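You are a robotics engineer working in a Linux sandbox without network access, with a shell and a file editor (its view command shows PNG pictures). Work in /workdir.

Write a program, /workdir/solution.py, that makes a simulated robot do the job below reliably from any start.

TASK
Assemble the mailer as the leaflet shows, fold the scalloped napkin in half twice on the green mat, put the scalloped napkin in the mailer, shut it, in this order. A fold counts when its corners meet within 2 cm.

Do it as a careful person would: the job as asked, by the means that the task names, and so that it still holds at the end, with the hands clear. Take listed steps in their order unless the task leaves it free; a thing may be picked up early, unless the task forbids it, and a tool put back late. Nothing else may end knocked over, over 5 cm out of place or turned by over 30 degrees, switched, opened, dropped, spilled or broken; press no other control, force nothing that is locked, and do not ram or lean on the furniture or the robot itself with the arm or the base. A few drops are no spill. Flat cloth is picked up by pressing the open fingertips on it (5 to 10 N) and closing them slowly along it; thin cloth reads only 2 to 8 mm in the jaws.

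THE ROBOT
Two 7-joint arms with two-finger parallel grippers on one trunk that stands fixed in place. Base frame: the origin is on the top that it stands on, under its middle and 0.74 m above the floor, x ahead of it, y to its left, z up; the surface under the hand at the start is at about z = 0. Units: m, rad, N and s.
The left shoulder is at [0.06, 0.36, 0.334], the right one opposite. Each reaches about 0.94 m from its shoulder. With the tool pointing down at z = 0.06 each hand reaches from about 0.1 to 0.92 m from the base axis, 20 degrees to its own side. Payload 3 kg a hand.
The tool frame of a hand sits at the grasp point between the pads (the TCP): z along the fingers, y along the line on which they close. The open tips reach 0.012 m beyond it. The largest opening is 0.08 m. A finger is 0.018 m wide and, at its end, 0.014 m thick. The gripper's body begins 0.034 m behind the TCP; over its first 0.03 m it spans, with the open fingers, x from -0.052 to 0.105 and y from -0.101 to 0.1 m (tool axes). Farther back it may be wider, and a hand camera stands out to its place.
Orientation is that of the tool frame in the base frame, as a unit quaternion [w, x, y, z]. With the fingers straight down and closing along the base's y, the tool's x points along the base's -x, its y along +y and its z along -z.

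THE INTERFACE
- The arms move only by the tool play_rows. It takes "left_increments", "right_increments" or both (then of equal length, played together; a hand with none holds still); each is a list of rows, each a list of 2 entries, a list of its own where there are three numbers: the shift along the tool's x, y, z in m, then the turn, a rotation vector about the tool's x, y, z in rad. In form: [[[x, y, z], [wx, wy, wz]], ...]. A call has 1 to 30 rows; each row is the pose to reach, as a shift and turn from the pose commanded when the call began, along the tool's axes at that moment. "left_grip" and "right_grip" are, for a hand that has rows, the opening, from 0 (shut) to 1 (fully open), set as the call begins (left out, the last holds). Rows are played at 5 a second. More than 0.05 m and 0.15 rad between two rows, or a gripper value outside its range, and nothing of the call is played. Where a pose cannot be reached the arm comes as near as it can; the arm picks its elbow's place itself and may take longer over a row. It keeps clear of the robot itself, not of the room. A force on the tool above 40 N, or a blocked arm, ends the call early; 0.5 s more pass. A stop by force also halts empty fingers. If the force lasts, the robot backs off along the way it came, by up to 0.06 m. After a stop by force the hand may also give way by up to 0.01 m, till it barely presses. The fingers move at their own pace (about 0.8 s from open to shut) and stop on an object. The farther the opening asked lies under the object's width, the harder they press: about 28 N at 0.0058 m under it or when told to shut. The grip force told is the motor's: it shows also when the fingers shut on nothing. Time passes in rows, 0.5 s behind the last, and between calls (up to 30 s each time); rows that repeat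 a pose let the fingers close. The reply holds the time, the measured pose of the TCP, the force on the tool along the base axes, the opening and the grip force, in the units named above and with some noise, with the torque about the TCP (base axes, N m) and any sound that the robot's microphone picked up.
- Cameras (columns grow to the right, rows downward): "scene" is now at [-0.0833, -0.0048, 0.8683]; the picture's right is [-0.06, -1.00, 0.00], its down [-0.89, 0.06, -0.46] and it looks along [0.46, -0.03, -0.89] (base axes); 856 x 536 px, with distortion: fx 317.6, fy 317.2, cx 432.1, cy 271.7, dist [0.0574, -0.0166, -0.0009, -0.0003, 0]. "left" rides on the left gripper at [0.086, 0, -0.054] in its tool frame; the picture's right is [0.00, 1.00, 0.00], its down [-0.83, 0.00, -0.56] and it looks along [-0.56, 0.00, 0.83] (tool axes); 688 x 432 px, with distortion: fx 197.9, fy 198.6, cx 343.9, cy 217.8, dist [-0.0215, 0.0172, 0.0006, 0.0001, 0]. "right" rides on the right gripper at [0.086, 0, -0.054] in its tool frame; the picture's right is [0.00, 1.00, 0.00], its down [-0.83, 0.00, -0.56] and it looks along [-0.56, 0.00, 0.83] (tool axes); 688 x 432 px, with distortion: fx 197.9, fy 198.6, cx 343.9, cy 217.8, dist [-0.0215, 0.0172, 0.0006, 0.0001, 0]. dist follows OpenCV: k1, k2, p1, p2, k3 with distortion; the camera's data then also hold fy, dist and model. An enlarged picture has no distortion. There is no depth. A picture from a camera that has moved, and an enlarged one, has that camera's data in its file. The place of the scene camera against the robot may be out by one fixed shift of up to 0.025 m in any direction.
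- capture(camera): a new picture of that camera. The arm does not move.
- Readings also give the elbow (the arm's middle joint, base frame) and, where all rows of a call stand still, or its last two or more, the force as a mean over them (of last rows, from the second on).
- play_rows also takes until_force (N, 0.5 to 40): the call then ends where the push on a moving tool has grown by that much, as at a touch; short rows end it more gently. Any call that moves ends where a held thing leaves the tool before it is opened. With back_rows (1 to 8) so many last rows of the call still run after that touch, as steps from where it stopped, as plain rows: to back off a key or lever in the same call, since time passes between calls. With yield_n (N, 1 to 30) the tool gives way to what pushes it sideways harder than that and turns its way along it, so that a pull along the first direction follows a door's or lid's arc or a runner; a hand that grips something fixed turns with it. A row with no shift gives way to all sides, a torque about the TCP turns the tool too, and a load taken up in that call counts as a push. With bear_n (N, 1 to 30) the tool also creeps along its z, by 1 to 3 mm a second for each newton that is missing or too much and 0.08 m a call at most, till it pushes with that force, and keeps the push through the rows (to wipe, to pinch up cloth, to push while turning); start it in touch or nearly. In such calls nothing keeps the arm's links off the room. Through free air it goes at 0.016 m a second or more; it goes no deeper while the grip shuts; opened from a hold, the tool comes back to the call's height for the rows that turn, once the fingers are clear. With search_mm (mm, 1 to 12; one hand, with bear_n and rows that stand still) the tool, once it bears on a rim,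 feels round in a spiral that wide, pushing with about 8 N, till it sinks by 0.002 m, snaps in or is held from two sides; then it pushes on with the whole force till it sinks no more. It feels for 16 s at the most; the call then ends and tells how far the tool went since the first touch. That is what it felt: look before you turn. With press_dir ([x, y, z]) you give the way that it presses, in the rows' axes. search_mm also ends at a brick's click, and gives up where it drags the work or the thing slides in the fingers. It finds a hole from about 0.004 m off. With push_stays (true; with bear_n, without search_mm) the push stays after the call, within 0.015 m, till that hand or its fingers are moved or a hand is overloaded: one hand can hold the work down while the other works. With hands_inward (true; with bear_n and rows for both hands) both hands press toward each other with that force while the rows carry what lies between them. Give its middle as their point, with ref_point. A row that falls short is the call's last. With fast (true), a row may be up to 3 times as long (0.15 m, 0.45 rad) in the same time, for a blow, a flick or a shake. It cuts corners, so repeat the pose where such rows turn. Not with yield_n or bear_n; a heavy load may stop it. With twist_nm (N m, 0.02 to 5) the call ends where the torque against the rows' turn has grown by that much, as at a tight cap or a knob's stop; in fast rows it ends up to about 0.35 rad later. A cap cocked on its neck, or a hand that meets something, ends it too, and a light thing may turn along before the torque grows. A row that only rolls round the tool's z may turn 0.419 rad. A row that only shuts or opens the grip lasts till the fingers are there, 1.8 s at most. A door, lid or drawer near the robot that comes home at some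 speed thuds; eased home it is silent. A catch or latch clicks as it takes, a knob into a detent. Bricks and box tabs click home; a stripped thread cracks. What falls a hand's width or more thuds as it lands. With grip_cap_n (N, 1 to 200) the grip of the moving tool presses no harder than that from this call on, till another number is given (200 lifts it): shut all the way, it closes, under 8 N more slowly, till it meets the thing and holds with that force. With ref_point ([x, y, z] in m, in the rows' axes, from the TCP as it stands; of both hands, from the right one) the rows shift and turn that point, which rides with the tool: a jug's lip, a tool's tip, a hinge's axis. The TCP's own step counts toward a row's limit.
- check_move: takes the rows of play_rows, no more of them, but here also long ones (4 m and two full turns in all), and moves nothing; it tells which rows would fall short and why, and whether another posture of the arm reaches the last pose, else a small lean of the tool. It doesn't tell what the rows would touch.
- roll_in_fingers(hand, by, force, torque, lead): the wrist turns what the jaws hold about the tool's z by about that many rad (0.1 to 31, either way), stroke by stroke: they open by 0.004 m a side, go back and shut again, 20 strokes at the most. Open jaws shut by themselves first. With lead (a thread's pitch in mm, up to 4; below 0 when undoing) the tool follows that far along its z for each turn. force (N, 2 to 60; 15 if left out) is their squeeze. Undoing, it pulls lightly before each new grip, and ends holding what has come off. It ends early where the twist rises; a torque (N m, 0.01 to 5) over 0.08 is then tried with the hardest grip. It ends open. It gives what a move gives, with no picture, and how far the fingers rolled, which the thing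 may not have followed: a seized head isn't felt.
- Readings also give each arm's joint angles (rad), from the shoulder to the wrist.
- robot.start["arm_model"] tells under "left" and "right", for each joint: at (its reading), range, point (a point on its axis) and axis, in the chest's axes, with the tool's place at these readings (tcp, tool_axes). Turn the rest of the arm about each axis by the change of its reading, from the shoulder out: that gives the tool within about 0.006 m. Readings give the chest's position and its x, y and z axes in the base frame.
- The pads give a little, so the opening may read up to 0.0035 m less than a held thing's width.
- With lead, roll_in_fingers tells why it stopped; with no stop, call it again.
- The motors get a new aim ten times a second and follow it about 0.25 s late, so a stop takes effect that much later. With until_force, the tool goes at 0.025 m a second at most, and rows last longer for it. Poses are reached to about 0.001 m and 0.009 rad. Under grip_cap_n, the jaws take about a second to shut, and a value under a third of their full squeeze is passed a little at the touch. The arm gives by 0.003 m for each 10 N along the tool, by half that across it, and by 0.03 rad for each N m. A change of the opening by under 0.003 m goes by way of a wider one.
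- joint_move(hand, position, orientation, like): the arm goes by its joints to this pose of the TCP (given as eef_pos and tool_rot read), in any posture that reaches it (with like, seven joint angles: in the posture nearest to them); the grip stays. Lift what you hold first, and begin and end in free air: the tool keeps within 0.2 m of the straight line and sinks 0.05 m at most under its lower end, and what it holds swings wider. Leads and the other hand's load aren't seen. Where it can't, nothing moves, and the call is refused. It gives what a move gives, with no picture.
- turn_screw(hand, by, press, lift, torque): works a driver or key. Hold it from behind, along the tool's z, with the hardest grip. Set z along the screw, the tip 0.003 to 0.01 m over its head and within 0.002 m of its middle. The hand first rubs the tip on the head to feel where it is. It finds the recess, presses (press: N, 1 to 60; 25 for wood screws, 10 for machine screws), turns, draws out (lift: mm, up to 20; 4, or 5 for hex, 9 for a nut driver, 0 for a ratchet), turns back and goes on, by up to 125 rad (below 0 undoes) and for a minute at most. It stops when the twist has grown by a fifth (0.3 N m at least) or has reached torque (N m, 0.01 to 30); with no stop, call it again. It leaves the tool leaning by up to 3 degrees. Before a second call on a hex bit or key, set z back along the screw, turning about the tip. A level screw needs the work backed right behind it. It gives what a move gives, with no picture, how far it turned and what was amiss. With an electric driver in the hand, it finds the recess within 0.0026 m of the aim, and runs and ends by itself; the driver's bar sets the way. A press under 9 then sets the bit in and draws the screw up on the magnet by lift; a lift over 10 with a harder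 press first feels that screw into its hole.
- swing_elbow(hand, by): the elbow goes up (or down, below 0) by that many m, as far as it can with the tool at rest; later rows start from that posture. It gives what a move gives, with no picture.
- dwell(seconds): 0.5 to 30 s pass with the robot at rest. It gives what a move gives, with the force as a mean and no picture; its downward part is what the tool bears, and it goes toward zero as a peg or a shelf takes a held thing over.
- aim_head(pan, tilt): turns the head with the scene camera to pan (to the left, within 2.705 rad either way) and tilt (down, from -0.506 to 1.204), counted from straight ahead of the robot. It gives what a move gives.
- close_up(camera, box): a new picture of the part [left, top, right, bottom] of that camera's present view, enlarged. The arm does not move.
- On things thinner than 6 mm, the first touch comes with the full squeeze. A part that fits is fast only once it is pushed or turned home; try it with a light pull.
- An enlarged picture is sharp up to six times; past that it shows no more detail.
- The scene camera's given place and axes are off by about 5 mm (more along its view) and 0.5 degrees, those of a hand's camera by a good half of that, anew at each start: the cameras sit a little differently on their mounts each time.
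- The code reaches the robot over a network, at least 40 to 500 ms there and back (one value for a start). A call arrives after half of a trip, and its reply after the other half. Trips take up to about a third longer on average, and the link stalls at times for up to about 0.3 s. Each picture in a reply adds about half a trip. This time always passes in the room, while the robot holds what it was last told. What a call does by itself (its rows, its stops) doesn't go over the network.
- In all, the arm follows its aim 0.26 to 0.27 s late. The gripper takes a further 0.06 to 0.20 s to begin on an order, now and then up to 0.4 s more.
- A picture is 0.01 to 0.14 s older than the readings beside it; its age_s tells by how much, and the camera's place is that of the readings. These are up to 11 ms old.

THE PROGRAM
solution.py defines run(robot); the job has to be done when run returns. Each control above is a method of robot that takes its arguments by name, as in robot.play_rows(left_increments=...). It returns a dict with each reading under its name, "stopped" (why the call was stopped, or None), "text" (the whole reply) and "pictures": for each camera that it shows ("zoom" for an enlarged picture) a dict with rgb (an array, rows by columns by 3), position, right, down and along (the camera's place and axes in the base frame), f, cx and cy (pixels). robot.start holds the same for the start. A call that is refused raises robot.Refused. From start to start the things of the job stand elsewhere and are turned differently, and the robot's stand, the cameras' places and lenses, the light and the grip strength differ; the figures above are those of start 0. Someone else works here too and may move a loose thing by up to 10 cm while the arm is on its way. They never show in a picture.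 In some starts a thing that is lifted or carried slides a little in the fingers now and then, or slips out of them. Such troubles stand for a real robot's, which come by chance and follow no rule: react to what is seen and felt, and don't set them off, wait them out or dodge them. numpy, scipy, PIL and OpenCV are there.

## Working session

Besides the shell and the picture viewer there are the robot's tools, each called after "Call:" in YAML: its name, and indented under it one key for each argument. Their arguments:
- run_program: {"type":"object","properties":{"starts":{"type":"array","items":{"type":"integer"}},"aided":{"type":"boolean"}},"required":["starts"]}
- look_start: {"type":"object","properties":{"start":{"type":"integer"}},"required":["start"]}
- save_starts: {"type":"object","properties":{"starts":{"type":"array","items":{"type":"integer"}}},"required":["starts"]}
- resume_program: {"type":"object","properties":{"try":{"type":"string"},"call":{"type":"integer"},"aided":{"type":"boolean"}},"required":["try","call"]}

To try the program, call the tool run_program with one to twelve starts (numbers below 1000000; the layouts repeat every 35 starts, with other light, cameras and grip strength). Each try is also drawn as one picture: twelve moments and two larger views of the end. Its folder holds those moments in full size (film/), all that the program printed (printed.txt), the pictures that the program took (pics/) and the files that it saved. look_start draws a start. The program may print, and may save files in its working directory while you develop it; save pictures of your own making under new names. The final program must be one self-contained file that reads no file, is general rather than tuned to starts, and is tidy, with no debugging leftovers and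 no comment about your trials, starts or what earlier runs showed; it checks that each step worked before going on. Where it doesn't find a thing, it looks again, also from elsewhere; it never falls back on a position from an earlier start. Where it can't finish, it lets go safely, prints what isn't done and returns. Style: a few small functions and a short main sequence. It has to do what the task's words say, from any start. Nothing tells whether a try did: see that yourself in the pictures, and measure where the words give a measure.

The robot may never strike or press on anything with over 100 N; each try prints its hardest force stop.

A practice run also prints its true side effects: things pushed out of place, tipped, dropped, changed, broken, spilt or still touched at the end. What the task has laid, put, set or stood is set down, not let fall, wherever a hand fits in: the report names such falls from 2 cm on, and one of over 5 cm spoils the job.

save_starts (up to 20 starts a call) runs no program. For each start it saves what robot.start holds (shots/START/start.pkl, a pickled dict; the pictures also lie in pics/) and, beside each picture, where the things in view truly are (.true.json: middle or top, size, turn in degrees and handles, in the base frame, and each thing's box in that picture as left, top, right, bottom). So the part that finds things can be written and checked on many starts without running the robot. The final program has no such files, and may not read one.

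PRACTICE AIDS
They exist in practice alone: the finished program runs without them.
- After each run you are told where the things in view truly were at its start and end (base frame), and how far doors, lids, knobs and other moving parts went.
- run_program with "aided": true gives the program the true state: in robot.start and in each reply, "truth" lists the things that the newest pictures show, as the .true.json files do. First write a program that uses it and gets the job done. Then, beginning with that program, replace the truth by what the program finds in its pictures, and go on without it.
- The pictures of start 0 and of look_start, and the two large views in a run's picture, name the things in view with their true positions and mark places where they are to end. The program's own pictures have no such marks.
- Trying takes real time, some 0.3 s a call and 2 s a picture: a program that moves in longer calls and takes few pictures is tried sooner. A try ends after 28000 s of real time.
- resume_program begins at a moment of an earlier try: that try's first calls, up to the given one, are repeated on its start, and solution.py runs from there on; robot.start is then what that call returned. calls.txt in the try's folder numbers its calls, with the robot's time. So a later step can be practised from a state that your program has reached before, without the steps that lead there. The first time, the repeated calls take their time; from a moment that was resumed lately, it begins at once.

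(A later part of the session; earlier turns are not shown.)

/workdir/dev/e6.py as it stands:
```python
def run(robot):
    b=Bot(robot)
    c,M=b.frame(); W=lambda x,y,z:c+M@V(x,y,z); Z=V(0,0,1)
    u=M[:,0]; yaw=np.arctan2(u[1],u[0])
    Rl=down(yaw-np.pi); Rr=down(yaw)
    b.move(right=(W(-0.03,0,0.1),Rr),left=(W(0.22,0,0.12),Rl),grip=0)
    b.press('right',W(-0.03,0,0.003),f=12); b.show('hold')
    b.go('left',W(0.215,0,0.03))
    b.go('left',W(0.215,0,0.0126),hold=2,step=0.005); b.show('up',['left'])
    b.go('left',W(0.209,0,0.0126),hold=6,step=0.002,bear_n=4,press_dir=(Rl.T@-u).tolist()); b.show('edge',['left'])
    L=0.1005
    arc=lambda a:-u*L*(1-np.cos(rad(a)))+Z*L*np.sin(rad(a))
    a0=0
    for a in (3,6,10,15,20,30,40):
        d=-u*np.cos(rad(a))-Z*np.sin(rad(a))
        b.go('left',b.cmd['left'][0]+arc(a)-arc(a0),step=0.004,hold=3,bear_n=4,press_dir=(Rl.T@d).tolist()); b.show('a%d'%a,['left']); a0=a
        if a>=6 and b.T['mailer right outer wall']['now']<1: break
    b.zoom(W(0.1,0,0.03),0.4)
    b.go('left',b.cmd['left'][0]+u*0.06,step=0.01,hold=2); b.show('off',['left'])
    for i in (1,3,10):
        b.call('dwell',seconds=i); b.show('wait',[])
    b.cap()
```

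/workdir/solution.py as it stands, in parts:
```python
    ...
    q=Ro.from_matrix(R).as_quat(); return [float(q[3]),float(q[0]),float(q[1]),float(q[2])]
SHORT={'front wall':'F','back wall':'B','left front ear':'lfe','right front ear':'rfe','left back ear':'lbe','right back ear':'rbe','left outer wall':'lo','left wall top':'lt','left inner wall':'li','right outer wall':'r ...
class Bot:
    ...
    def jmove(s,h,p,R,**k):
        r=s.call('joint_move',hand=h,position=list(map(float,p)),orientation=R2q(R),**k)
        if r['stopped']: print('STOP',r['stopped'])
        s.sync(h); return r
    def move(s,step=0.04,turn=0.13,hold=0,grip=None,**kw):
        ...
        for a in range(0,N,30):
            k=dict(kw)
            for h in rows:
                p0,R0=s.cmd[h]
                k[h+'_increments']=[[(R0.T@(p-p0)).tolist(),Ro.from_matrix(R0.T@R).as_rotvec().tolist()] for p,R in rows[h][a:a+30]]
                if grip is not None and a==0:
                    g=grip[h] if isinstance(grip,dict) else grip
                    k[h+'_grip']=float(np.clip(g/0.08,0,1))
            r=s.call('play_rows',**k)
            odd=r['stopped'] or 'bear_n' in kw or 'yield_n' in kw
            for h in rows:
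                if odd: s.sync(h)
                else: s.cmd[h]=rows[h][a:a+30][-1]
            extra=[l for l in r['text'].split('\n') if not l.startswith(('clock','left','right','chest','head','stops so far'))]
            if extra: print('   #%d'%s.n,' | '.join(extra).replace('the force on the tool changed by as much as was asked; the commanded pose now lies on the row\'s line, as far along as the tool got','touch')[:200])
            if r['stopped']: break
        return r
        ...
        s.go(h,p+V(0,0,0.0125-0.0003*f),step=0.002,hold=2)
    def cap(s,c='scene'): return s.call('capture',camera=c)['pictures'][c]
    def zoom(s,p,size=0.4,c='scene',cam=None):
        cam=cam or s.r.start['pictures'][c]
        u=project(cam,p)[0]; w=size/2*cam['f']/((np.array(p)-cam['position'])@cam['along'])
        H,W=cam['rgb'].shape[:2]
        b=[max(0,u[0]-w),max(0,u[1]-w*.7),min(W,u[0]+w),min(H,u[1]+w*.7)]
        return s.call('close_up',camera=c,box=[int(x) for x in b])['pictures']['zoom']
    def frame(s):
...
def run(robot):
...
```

View /tmp/a.png

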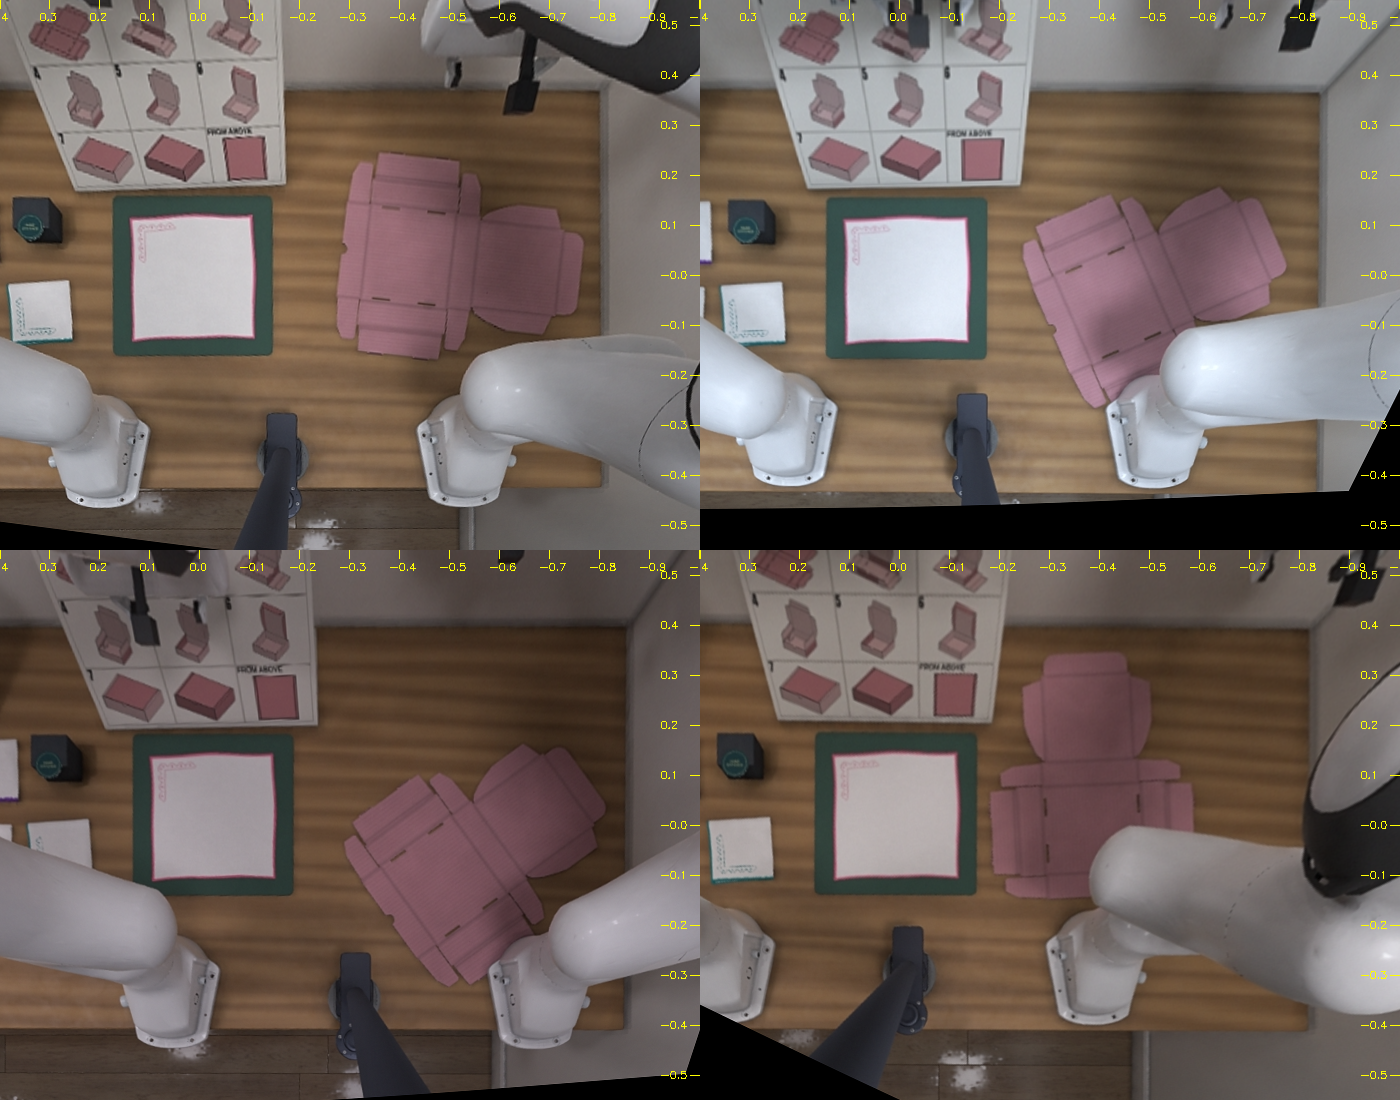

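```bash
cd /workdir
mkdir -p src; cat > src/core.py <<'E'
import cv2
import numpy as np
from scipy.spatial.transform import Rotation

HANDS = ('left', 'right')
UP = np.array([0., 0., 1.])
TIP = 0.0124          # finger ends beyond the TCP
HALF = 0.0085         # half the width of a finger
THICK = 0.0133        # thickness of a finger end
CARD = 0.003


class Failed(Exception):
    """A step that could not be completed."""


# ---------------------------------------------------------------- geometry

def vec(*values):
    return np.array(values, float)


def sin(degrees):
    return np.sin(np.radians(degrees))


def cos(degrees):
    return np.cos(np.radians(degrees))


def wrap(degrees):
    return (degrees + 180) % 360 - 180


def heading(v):
    return np.degrees(np.arctan2(v[1], v[0]))


def shift(x=0., y=0., z=0.):
    pose = np.eye(4)
    pose[:3, 3] = x, y, z
    return pose


def spin(axis, degrees, about=(0, 0, 0)):
    pose = np.eye(4)
    pose[:3, :3] = Rotation.from_rotvec(np.radians(degrees) * vec(*axis)).as_matrix()
    pose[:3, 3] = about - pose[:3, :3] @ about
    return pose


def flat(x, y, yaw):
    return shift(x, y) @ spin(UP, yaw)


def apply(pose, points):
    return np.asarray(points, float) @ pose[:3, :3].T + pose[:3, 3]


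def tool(at, facing, lean=0., toward=0., point=(0, 0, 0)):
    """Pose of a hand that has `point` (tool axes, from between the finger ends) at `at`.

    `facing` is the direction of its camera side; the wrist leans by `lean` to `toward`.
    """
    turn = spin((-sin(toward), cos(toward), 0), lean) @ spin(UP, facing) @ np.diag([1., -1, -1, 1])
    return shift(*at) @ turn @ shift(-point[0], -point[1], -point[2] - TIP)


def mirror(pose, side):
    """The same hand pose for the other side of the y axis, when `side` is -1."""
    return np.diag([side, 1, 1, 1.]) @ pose @ np.diag([1, side, 1, 1.])


def between(a, b, t):
    pose = np.eye(4)
    turn = Rotation.from_matrix(a[:3, :3].T @ b[:3, :3]).as_rotvec()
    pose[:3, :3] = a[:3, :3] @ Rotation.from_rotvec(turn * t).as_matrix()
    pose[:3, 3] = a[:3, 3] + t * (b[:3, 3] - a[:3, 3])
    return pose


def gap(a, b):
    turn = Rotation.from_matrix(a[:3, :3].T @ b[:3, :3]).magnitude()
    return np.linalg.norm(a[:3, 3] - b[:3, 3]), turn


# ---------------------------------------------------------------- moving the arms

class Rig:
    """The robot, with the pose that each hand was last told to take."""

    def __init__(self, robot):
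        self.robot = robot
        self.now = robot.start
        self.aim = {hand: self.pose(hand) for hand in HANDS}

    def call(self, control, **arguments):
        reply = getattr(self.robot, control)(**arguments)
        if 'left_eef_pos' in reply:
            self.now = reply
        return reply

    def pose(self, hand):
        w, x, y, z = self.now[hand + '_tool_rot']
        pose = shift(*self.now[hand + '_eef_pos'])
        pose[:3, :3] = Rotation.from_quat([x, y, z, w]).as_matrix()
        return pose

    def force(self, hand):
        return vec(*self.now[hand + '_ft_force'])

    def width(self, hand):
        return self.now[hand + '_gripper_width']

    def move(self, paths, speed=0.2, rate=0.7, rest=0, grip=None, **options):
        """Lead the hands through their lists of poses together; `grip` maps hands to openings."""
        paths = {hand: [self.aim[hand]] + list(path) for hand, path in paths.items()}
        rows = {hand: [] for hand in paths}
        for i in range(max(map(len, paths.values())) - 1):
            legs = {hand: (path[min(i, len(path) - 1)], path[min(i + 1, len(path) - 1)])
                    for hand, path in paths.items()}
            seconds = max(max(far / speed, turn / rate) for far, turn in (gap(*leg) for leg in legs.values()))
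            count = max(1, int(np.ceil(5 * seconds - 0.01)))
            for hand, leg in legs.items():
                rows[hand] += [between(*leg, k / count) for k in range(1, count + 1)]
        rows = {hand: poses + poses[-1:] * rest for hand, poses in rows.items()}
        for first in range(0, max(map(len, rows.values())), 30):
            self.play({hand: poses[first:first + 30] for hand, poses in rows.items()}, grip or {}, options)
            grip = None

    def play(self, rows, grip, options):
        arguments = dict(options)
        for hand, poses in rows.items():
            steps = [np.linalg.inv(self.aim[hand]) @ pose for pose in poses]
            arguments[hand + '_increments'] = [
                [step[:3, 3].tolist(), Rotation.from_matrix(step[:3, :3]).as_rotvec().tolist()] for step in steps]
            if hand in grip:
                arguments[hand + '_grip'] = float(np.clip(grip[hand] / 0.08, 0, 1))
        stopped = self.call('play_rows', **arguments)['stopped']
        if stopped:
            self.aim = {hand: self.pose(hand) for hand in HANDS}
            raise Failed('a move was stopped: %s' % stopped)
        for hand, poses in rows.items():
            self.aim[hand] = self.pose(hand) if 'bear_n' in options else poses[-1]

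    def go(self, hand, *poses, grip=None, **options):
        self.move({hand: poses}, grip=None if grip is None else {hand: grip}, **options)

    def set_grip(self, hand, opening, rest=4):
        self.go(hand, self.aim[hand], grip=opening, rest=rest)

    def press(self, hand, touching, newtons):
        """From just above, come down to the pose `touching` and keep a push there."""
        self.go(hand, shift(z=0.004) @ touching, speed=0.08)
        self.go(hand, shift(z=-0.0004 * newtons) @ touching, speed=0.01, rest=1)

    def route(self, hand, goal, height):
        """Poses up to `height`, across and down to `goal`, rolling the wrist the way that it can."""
        start = self.aim[hand]
        ends = [shift(z=max(0., height - pose[2, 3])) @ pose for pose in (start, goal)]
        rolls = [wrist_roll(hand, pose) for pose in ends]
        turn = wrap(rolls[1] - rolls[0])
        middle = between(*ends, 0.5)
        if abs(rolls[1] - rolls[0] - turn) > 180 or abs(turn) > 150:
            middle = middle @ spin(UP, wrap(wrist_roll(hand, middle) - np.mean(rolls)))
        return [ends[0], middle, ends[1], goal]


def wrist_roll(hand, pose):
    """About how far the last joint is from the middle of its range, anticlockwise from above."""
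    side = 1 if hand == 'left' else -1
    reach = heading(pose[:3, 3] - 0.2 * pose[:3, 2] - vec(0.06, 0.36 * side, 0))
    upright = Rotation.align_vectors([-UP], [pose[:3, 2]])[0].apply(pose[:3, 0])
    return wrap(heading(upright) - reach - 180 + 45 * side)
E
cat > dev/aid.py <<'E'

# ---------------------------------------------------------------- dev aids
np.set_printoptions(precision=4,suppress=True,linewidth=200)
SHORT={'front wall':'F','back wall':'B','left front ear':'lfe','right front ear':'rfe','left back ear':'lbe','right back ear':'rbe','left outer wall':'lo','left wall top':'lt','left inner wall':'li','right outer wall':'ro','right wall top':'rt','right inner wall':'ri','lid':'lid','left lid wing':'lw','right lid wing':'rw','tuck flap':'tk'}
class Dev(Rig):
    verbose=True
    def __init__(s,robot):
        s.T={}; s.n=0; s.shown={}; s.note(robot.start); Rig.__init__(s,robot); s.cams=dict(robot.start.get('pictures') or {})
    def note(s,r):
        for t in r.get('truth') or []: s.T[t['name']]=t
    def call(s,name,**k):
        s.n+=1; r=Rig.call(s,name,**k); s.note(r)
        s.cams.update(r.get('pictures') or {})
        extra=[l for l in r.get('text','').split('\n') if l and not l.startswith(('clock','left_','right_','chest','head','stops so far','picture'))]
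        if name in('play_rows','dwell') and (s.verbose or extra):
            import sys
            f=sys._getframe(1)
            while f.f_code.co_name in('play','move','go','set_grip','press','call'): f=f.f_back
            s.show('%s:%d'%(f.f_code.co_name[:9],f.f_lineno-f.f_code.co_firstlineno),[h for h in HANDS if np.linalg.norm(s.force(h))>1.5 or h+'_grip' in k])
            if extra: print('     !!',' | '.join(extra)[:260])
        return r
    def box(s):
        m=s.T['mailer']; a=[(s.T[n]['pivot'],sg) for n,sg in(('mailer left outer wall',-1),('mailer right outer wall',1)) if n in s.T]
        return flat(m['centre'][0],m['centre'][1],m['yaw'])
    def angle(s,k): return s.T['mailer '+{v:k for k,v in SHORT.items()}[k]]['now']
    def show(s,tag='',hands=()):
        out=''; m=s.T.get('mailer')
        if m:
            cur={'M':(*np.round(np.array(m['centre'])*1000).astype(int).tolist(),int(m['yaw']),m.get('tilt'))}
            cur.update({v:int(round(s.T['mailer '+k]['now'])) for k,v in SHORT.items() if 'mailer '+k in s.T})
            for k,v in cur.items():
                if (s.shown.get(k)!=v if k=='M' else abs(s.shown.get(k,0)-v)>1): out+=' %s=%s'%(k,str(v).replace(' ','')); s.shown[k]=v
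        print('#%d %.0fs %s%s'%(s.n,s.now['clock'],tag,out),*['%s%s w%.0f'%(h[0].upper(),str(np.round(s.force(h)).astype(int).tolist()).replace(' ',''),1000*s.width(h)) for h in hands])
    def free(s,*hands,z=0.03):
        s.move({h:[shift(z=z)@s.aim[h]] for h in hands},rest=2,speed=0.08)
        for h in hands: s.aim[h]=s.pose(h)
    def snap(s,c='scene'): return s.call('capture',camera=c)['pictures'][c]
    def zoom(s,p,size=0.5,c='scene'):
        cam=s.cams.get(c) or s.snap(c)
        P=vec(*p)-cam['position']; z=P@cam['along']; u=(cam['cx']+cam['f']*(P@cam['right'])/z,cam['cy']+cam['f']*(P@cam['down'])/z); w=size/2*cam['f']/z
        H,W=cam['rgb'].shape[:2]
        return s.call('close_up',camera=c,box=[int(x) for x in (max(0,u[0]-w),max(0,u[1]-w*.7),min(W,u[0]+w),min(H,u[1]+w*.7))])['pictures']['zoom']
E
cat > dev/mock.py <<'E'
"""Offline robot: follows rows by IK, reports reach and clearances. No contact physics."""
import pickle,json,sys,numpy as np
from scipy.spatial.transform import Rotation as Ro
def rot(a,t):
    K=np.array([[0,-a[2],a[1]],[a[2],0,-a[0]],[-a[1],a[0],0]]); return np.eye(3)+np.sin(t)*K+(1-np.cos(t))*K@K
class Arm:
    def __init__(s,m,chest):
        s.at=np.array(m['at']); s.rng=np.array(m['range']); s.pt=np.array(m['point'])+chest; s.ax=np.array(m['axis']); s.ax/=np.linalg.norm(s.ax,axis=1)[:,None]
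        s.T0=np.eye(4); s.T0[:3,3]=np.array(m['tcp'])+chest; s.T0[:3,:3]=Ro.from_matrix(np.array(m['tool_axes']).T).as_matrix(); s.q=s.at.copy()
    def fk(s,q):
        R=np.eye(3); t=np.zeros(3); P=[]; A=[]
        for i in range(7):
            P.append(R@s.pt[i]+t); A.append(R@s.ax[i]); r=rot(s.ax[i],q[i]-s.at[i]); t=t+R@(s.pt[i]-r@s.pt[i]); R=R@r
        T=np.eye(4); T[:3,:3]=R@s.T0[:3,:3]; T[:3,3]=R@s.T0[:3,3]+t
        return T,np.array(P),np.array(A)
    def ik(s,G,n=12):
        q=s.q.copy(); lo,hi=s.rng[:,0]+.02,s.rng[:,1]-.02
        for i in range(n):
            T,P,A=s.fk(q); e=np.r_[G[:3,3]-T[:3,3],0.3*Ro.from_matrix(G[:3,:3]@T[:3,:3].T).as_rotvec()]
            if i>1 and np.linalg.norm(e)<2e-4: break
            J=np.vstack([np.cross(A,T[:3,3]-P).T,0.3*A.T])
            m=np.minimum(q-lo,hi-q); W=np.clip(m/0.3,0.02,1)
            Ji=(J*W).T@np.linalg.inv((J*W)@J.T+1e-4*np.eye(6))
            g=(np.maximum(0,0.5-(q-lo))-np.maximum(0,0.5-(hi-q)))*0.3; g[2]-=0.03*q[2]
            q=np.clip(q+np.clip(Ji@e+(np.eye(7)-Ji@J)@g*(i<3),-.3,.3),lo,hi)
        s.q=q; T,P,A=s.fk(q)
        return np.linalg.norm(G[:3,3]-T[:3,3])+0.2*Ro.from_matrix(G[:3,:3]@T[:3,:3].T).magnitude()
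    def balls(s):
        T,P,A=s.fk(s.q); z=T[:3,2]; p=T[:3,3]; B=[]
        def seg(a,b,r,n): B.extend([[*(a+(b-a)*t),r] for t in np.linspace(0,1,n)])
        seg(P[0]-[0,0,.22],P[0],.085,4); seg(P[1],P[2],.075,4); seg(P[3],P[3],.08,1); seg(P[3],P[4],.065,6); seg(P[5]-.03*A[5],P[5]+.03*A[5],.06,2); seg(p-.25*z,p-.12*z,.052,4)
        n=len(B)
        for y in(-.075,-.04,0,.04,.075):
            for x in(-.025,.01): B.append([*(T@[x,y,-.061,1])[:3],.027])
        B.append([*(T@[.085,0,-.068,1])[:3],.022])
        return np.array(B),n
class Mock:
    class Refused(Exception): pass
    def __init__(s,start,mat=None):
        st=pickle.load(open(f'/workdir/shots/{start}/start.pkl','rb'))
        s.T={t['name']:t for t in json.load(open(f'/workdir/shots/{start}/pics/000_scene.true.json'))['things']}
        s.mat=np.array(s.T['green mat']['top']); s.leaf=np.array(s.T['mailer leaflet']['centre'])
        s.arm={h:Arm(st['arm_model'][h],np.array([0,0,.334])) for h in('left','right')}
        s.cmd={h:a.T0.copy() for h,a in s.arm.items()}; s.w={h:.08 for h in s.arm}; s.t=0; s.worst={}; s.calls=0
        s.start=dict(st,**s.reply()); s.start['pictures']=st['pictures']; s.start['truth']=list(s.T.values()); s.extra=None
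    def reply(s):
        r={'clock':s.t,'stopped':None,'text':'','pictures':{}}
        for h,T in s.cmd.items():
            q=Ro.from_matrix(T[:3,:3]).as_quat()
            r.update({h+'_eef_pos':T[:3,3].tolist(),h+'_tool_rot':[q[3],*q[:3]],h+'_ft_force':[0,0,0],h+'_torque':[0,0,0],h+'_gripper_width':s.w[h],h+'_joint angles':s.arm[h].q.tolist()})
        return r
    def where(s):
        f=sys._getframe(2)
        while f.f_code.co_name in('play','move','go','set_grip','press','call','play_rows','free'): f=f.f_back
        return '%s:%d'%(f.f_code.co_name,f.f_lineno-f.f_code.co_firstlineno)
    def log(s,w,kind,v):
        if v<s.worst.get((w,kind),9): s.worst[w,kind]=v
    def play_rows(s,**k):
        w=s.where(); base={h:s.cmd[h].copy() for h in s.arm}; n=max(len(k.get(h+'_increments',[])) for h in s.arm); s.calls+=1
        assert 1<=n<=30
        for i in range(n):
            for h in s.arm:
                rows=k.get(h+'_increments')
                if not rows: continue
                assert len(rows)==n
                D=np.eye(4); D[:3,3]=rows[i][0]; D[:3,:3]=Ro.from_rotvec(rows[i][1]).as_matrix(); G=base[h]@D
                d=np.linalg.inv(s.cmd[h])@G; assert np.linalg.norm(d[:3,3])<=.0501 and Ro.from_matrix(d[:3,:3]).magnitude()<=.1501,(w,d)
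                s.cmd[h]=G; a=s.arm[h]; s.log(w,h[0]+' reach',-a.ik(G))
                m=np.minimum(a.q-a.rng[:,0],a.rng[:,1]-a.q); s.log(w,h[0]+' joint%d'%(m.argmin()+1),m.min())
            B={h:a.balls() for h,a in s.arm.items()}
            for h,(b,nb) in B.items():
                if not k.get(h+'_increments'): continue
                c=b[8:]
                s.log(w,h[0]+' backwall',(s.mat[0]+.38-c[:,0]-c[:,3]).min()); s.log(w,h[0]+' rightwall',(b[:,1]-b[:,3]-s.mat[1]+.83).min()); s.log(w,h[0]+' table',(c[:,2]-c[:,3]).min()+.02)
                dx=np.maximum(0,(s.leaf[0]-.097+.4*c[:,2]-c[:,0])*.93); dy=np.maximum(0,abs(c[:,1]-s.leaf[1])-.215); dz=np.maximum(0,c[:,2]-.265)
                s.log(w,h[0]+' leaflet',(np.sqrt(dx*dx+dy*dy+dz*dz)-c[:,3]).min())
                s.log(w,h[0]+' pole',(np.hypot(c[:,0]+.05,c[:,1])-c[:,3]-.03).min())
                c=b[15:]; o=b[:5]; s.log(w,h[0]+' self',(np.linalg.norm(c[:,None,:3]-o[None,:,:3],axis=2)-c[:,None,3]-o[None,:,3]).min())
                if s.extra is not None: s.extra(s,w,h,b[8:])
            a,b=B['left'][0],B['right'][0]; s.log(w,'arms',(np.linalg.norm(a[:,None,:3]-b[None,:,:3],axis=2)-a[:,None,3]-b[None,:,3]).min())
        for h in s.arm:
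            if h+'_grip' in k: s.w[h]=max(k[h+'_grip']*.08,.002)
        s.t+=n*.2+.9; return s.reply()
    def dwell(s,seconds): s.t+=seconds+.4; return s.reply()
    def aim_head(s,**k): return s.reply()
    def capture(s,camera): s.t+=.6; return dict(s.reply(),pictures={camera:s.start['pictures'][camera]})
    def close_up(s,camera,box): s.t+=.6; return dict(s.reply(),pictures={'zoom':s.start['pictures'][camera]})
    def problems(s):
        lim=lambda k:-.002 if 'reach' in k else .05 if 'joint' in k else .02
        return [(w,k,round(v,3)) for (w,k),v in s.worst.items() if v<lim(k)]
E
cat > dev/mk.sh <<'E'
#!/bin/bash
# usage: mk.sh file...  -> solution.py = core + steps + aid + files
cd /workdir; cat src/core.py src/box.py dev/aid.py "$@" > solution.py
E
cat > dev/t.py <<'E'
"""t.py start... : run solution.py on the mock"""
import sys,io,contextlib; sys.path[:0]=['/workdir','/workdir/dev']
import solution,mock
for st in sys.argv[1:]:
    r=mock.Mock(int(st)); solution.MOCK=r
    with contextlib.redirect_stdout(io.StringIO()): solution.run(r)
    print(st,r.mat[:2],'%.0fs %d calls'%(r.t,r.calls),*['%s %s %s;'%p for p in r.problems()])
E
```

```text
(no output)
```

```bash
cd /workdir; ls; ls src dev runs | head -100; cat src/core.py
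```

```text
dev
pics
runs
shots
solution.py
src
start0
dev:
aid.py
e1.py
e2.py
e3.py
e4.py
e5.py
e6.py
e7.py
e8.py
gait_ok.py
lib.py
m.py
mk.sh
mock.py
p.sh
t.py

runs:
003_start13
004_start13
005_start12
006_start12
007_start12
008_start12
009_start12
010_start11
011_start12
012_start12
013_start12
014_start12
015_start12
016_start12
017_start12
018_start12
019_start12
020_start8
021_start12
022_start12
023_start12
024_start12
025_start12
026_start12
027_start12
028_start12
029_start12

src:
core.py
import cv2
import numpy as np
from scipy.spatial.transform import Rotation

HANDS = ('left', 'right')
UP = np.array([0., 0., 1.])
TIP = 0.0124          # finger ends beyond the TCP
HALF = 0.0085         # half the width of a finger
THICK = 0.0133        # thickness of a finger end
CARD = 0.003


class Failed(Exception):
    """A step that could not be completed."""


# ---------------------------------------------------------------- geometry

def vec(*values):
    return np.array(values, float)


def sin(degrees):
    return np.sin(np.radians(degrees))


def cos(degrees):
    return np.cos(np.radians(degrees))


def wrap(degrees):
    return (degrees + 180) % 360 - 180


def heading(v):
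    return np.degrees(np.arctan2(v[1], v[0]))


def shift(x=0., y=0., z=0.):
    pose = np.eye(4)
    pose[:3, 3] = x, y, z
    return pose


def spin(axis, degrees, about=(0, 0, 0)):
    pose = np.eye(4)
    pose[:3, :3] = Rotation.from_rotvec(np.radians(degrees) * vec(*axis)).as_matrix()
    pose[:3, 3] = about - pose[:3, :3] @ about
    return pose


def flat(x, y, yaw):
    return shift(x, y) @ spin(UP, yaw)


def apply(pose, points):
    return np.asarray(points, float) @ pose[:3, :3].T + pose[:3, 3]


def tool(at, facing, lean=0., toward=0., point=(0, 0, 0)):
    """Pose of a hand that has `point` (tool axes, from between the finger ends) at `at`.

    `facing` is the direction of its camera side; the wrist leans by `lean` to `toward`.
    """
    turn = spin((-sin(toward), cos(toward), 0), lean) @ spin(UP, facing) @ np.diag([1., -1, -1, 1])
    return shift(*at) @ turn @ shift(-point[0], -point[1], -point[2] - TIP)


def mirror(pose, side):
    """The same hand pose for the other side of the y axis, when `side` is -1."""
    return np.diag([side, 1, 1, 1.]) @ pose @ np.diag([1, side, 1, 1.])


def between(a, b, t):
    pose = np.eye(4)
    turn = Rotation.from_matrix(a[:3, :3].T @ b[:3, :3]).as_rotvec()
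    pose[:3, :3] = a[:3, :3] @ Rotation.from_rotvec(turn * t).as_matrix()
    pose[:3, 3] = a[:3, 3] + t * (b[:3, 3] - a[:3, 3])
    return pose


def gap(a, b):
    turn = Rotation.from_matrix(a[:3, :3].T @ b[:3, :3]).magnitude()
    return np.linalg.norm(a[:3, 3] - b[:3, 3]), turn


# ---------------------------------------------------------------- moving the arms

class Rig:
    """The robot, with the pose that each hand was last told to take."""

    def __init__(self, robot):
        self.robot = robot
        self.now = robot.start
        self.aim = {hand: self.pose(hand) for hand in HANDS}

    def call(self, control, **arguments):
        reply = getattr(self.robot, control)(**arguments)
        if 'left_eef_pos' in reply:
            self.now = reply
        return reply

    def pose(self, hand):
        w, x, y, z = self.now[hand + '_tool_rot']
        pose = shift(*self.now[hand + '_eef_pos'])
        pose[:3, :3] = Rotation.from_quat([x, y, z, w]).as_matrix()
        return pose

    def force(self, hand):
        return vec(*self.now[hand + '_ft_force'])

    def width(self, hand):
        return self.now[hand + '_gripper_width']

    def move(self, paths, speed=0.2, rate=0.7, rest=0, grip=None, **options):
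        """Lead the hands through their lists of poses together; `grip` maps hands to openings."""
        paths = {hand: [self.aim[hand]] + list(path) for hand, path in paths.items()}
        rows = {hand: [] for hand in paths}
        for i in range(max(map(len, paths.values())) - 1):
            legs = {hand: (path[min(i, len(path) - 1)], path[min(i + 1, len(path) - 1)])
                    for hand, path in paths.items()}
            seconds = max(max(far / speed, turn / rate) for far, turn in (gap(*leg) for leg in legs.values()))
            count = max(1, int(np.ceil(5 * seconds - 0.01)))
            for hand, leg in legs.items():
                rows[hand] += [between(*leg, k / count) for k in range(1, count + 1)]
        rows = {hand: poses + poses[-1:] * rest for hand, poses in rows.items()}
        for first in range(0, max(map(len, rows.values())), 30):
            self.play({hand: poses[first:first + 30] for hand, poses in rows.items()}, grip or {}, options)
            grip = None

    def play(self, rows, grip, options):
        arguments = dict(options)
        for hand, poses in rows.items():
            steps = [np.linalg.inv(self.aim[hand]) @ pose for pose in poses]
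            arguments[hand + '_increments'] = [
                [step[:3, 3].tolist(), Rotation.from_matrix(step[:3, :3]).as_rotvec().tolist()] for step in steps]
            if hand in grip:
                arguments[hand + '_grip'] = float(np.clip(grip[hand] / 0.08, 0, 1))
        stopped = self.call('play_rows', **arguments)['stopped']
        if stopped:
            self.aim = {hand: self.pose(hand) for hand in HANDS}
            raise Failed('a move was stopped: %s' % stopped)
        for hand, poses in rows.items():
            self.aim[hand] = self.pose(hand) if 'bear_n' in options else poses[-1]

    def go(self, hand, *poses, grip=None, **options):
        self.move({hand: poses}, grip=None if grip is None else {hand: grip}, **options)

    def set_grip(self, hand, opening, rest=4):
        self.go(hand, self.aim[hand], grip=opening, rest=rest)

    def press(self, hand, touching, newtons):
        """From just above, come down to the pose `touching` and keep a push there."""
        self.go(hand, shift(z=0.004) @ touching, speed=0.08)
        self.go(hand, shift(z=-0.0004 * newtons) @ touching, speed=0.01, rest=1)

    def route(self, hand, goal, height):
        """Poses up to `height`, across and down to `goal`, rolling the wrist the way that it can."""
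        start = self.aim[hand]
        ends = [shift(z=max(0., height - pose[2, 3])) @ pose for pose in (start, goal)]
        rolls = [wrist_roll(hand, pose) for pose in ends]
        turn = wrap(rolls[1] - rolls[0])
        middle = between(*ends, 0.5)
        if abs(rolls[1] - rolls[0] - turn) > 180 or abs(turn) > 150:
            middle = middle @ spin(UP, wrap(wrist_roll(hand, middle) - np.mean(rolls)))
        return [ends[0], middle, ends[1], goal]


def wrist_roll(hand, pose):
    """About how far the last joint is from the middle of its range, anticlockwise from above."""
    side = 1 if hand == 'left' else -1
    reach = heading(pose[:3, 3] - 0.2 * pose[:3, 2] - vec(0.06, 0.36 * side, 0))
    upright = Rotation.align_vectors([-UP], [pose[:3, 2]])[0].apply(pose[:3, 0])
    return wrap(heading(upright) - reach - 180 + 45 * side)
```

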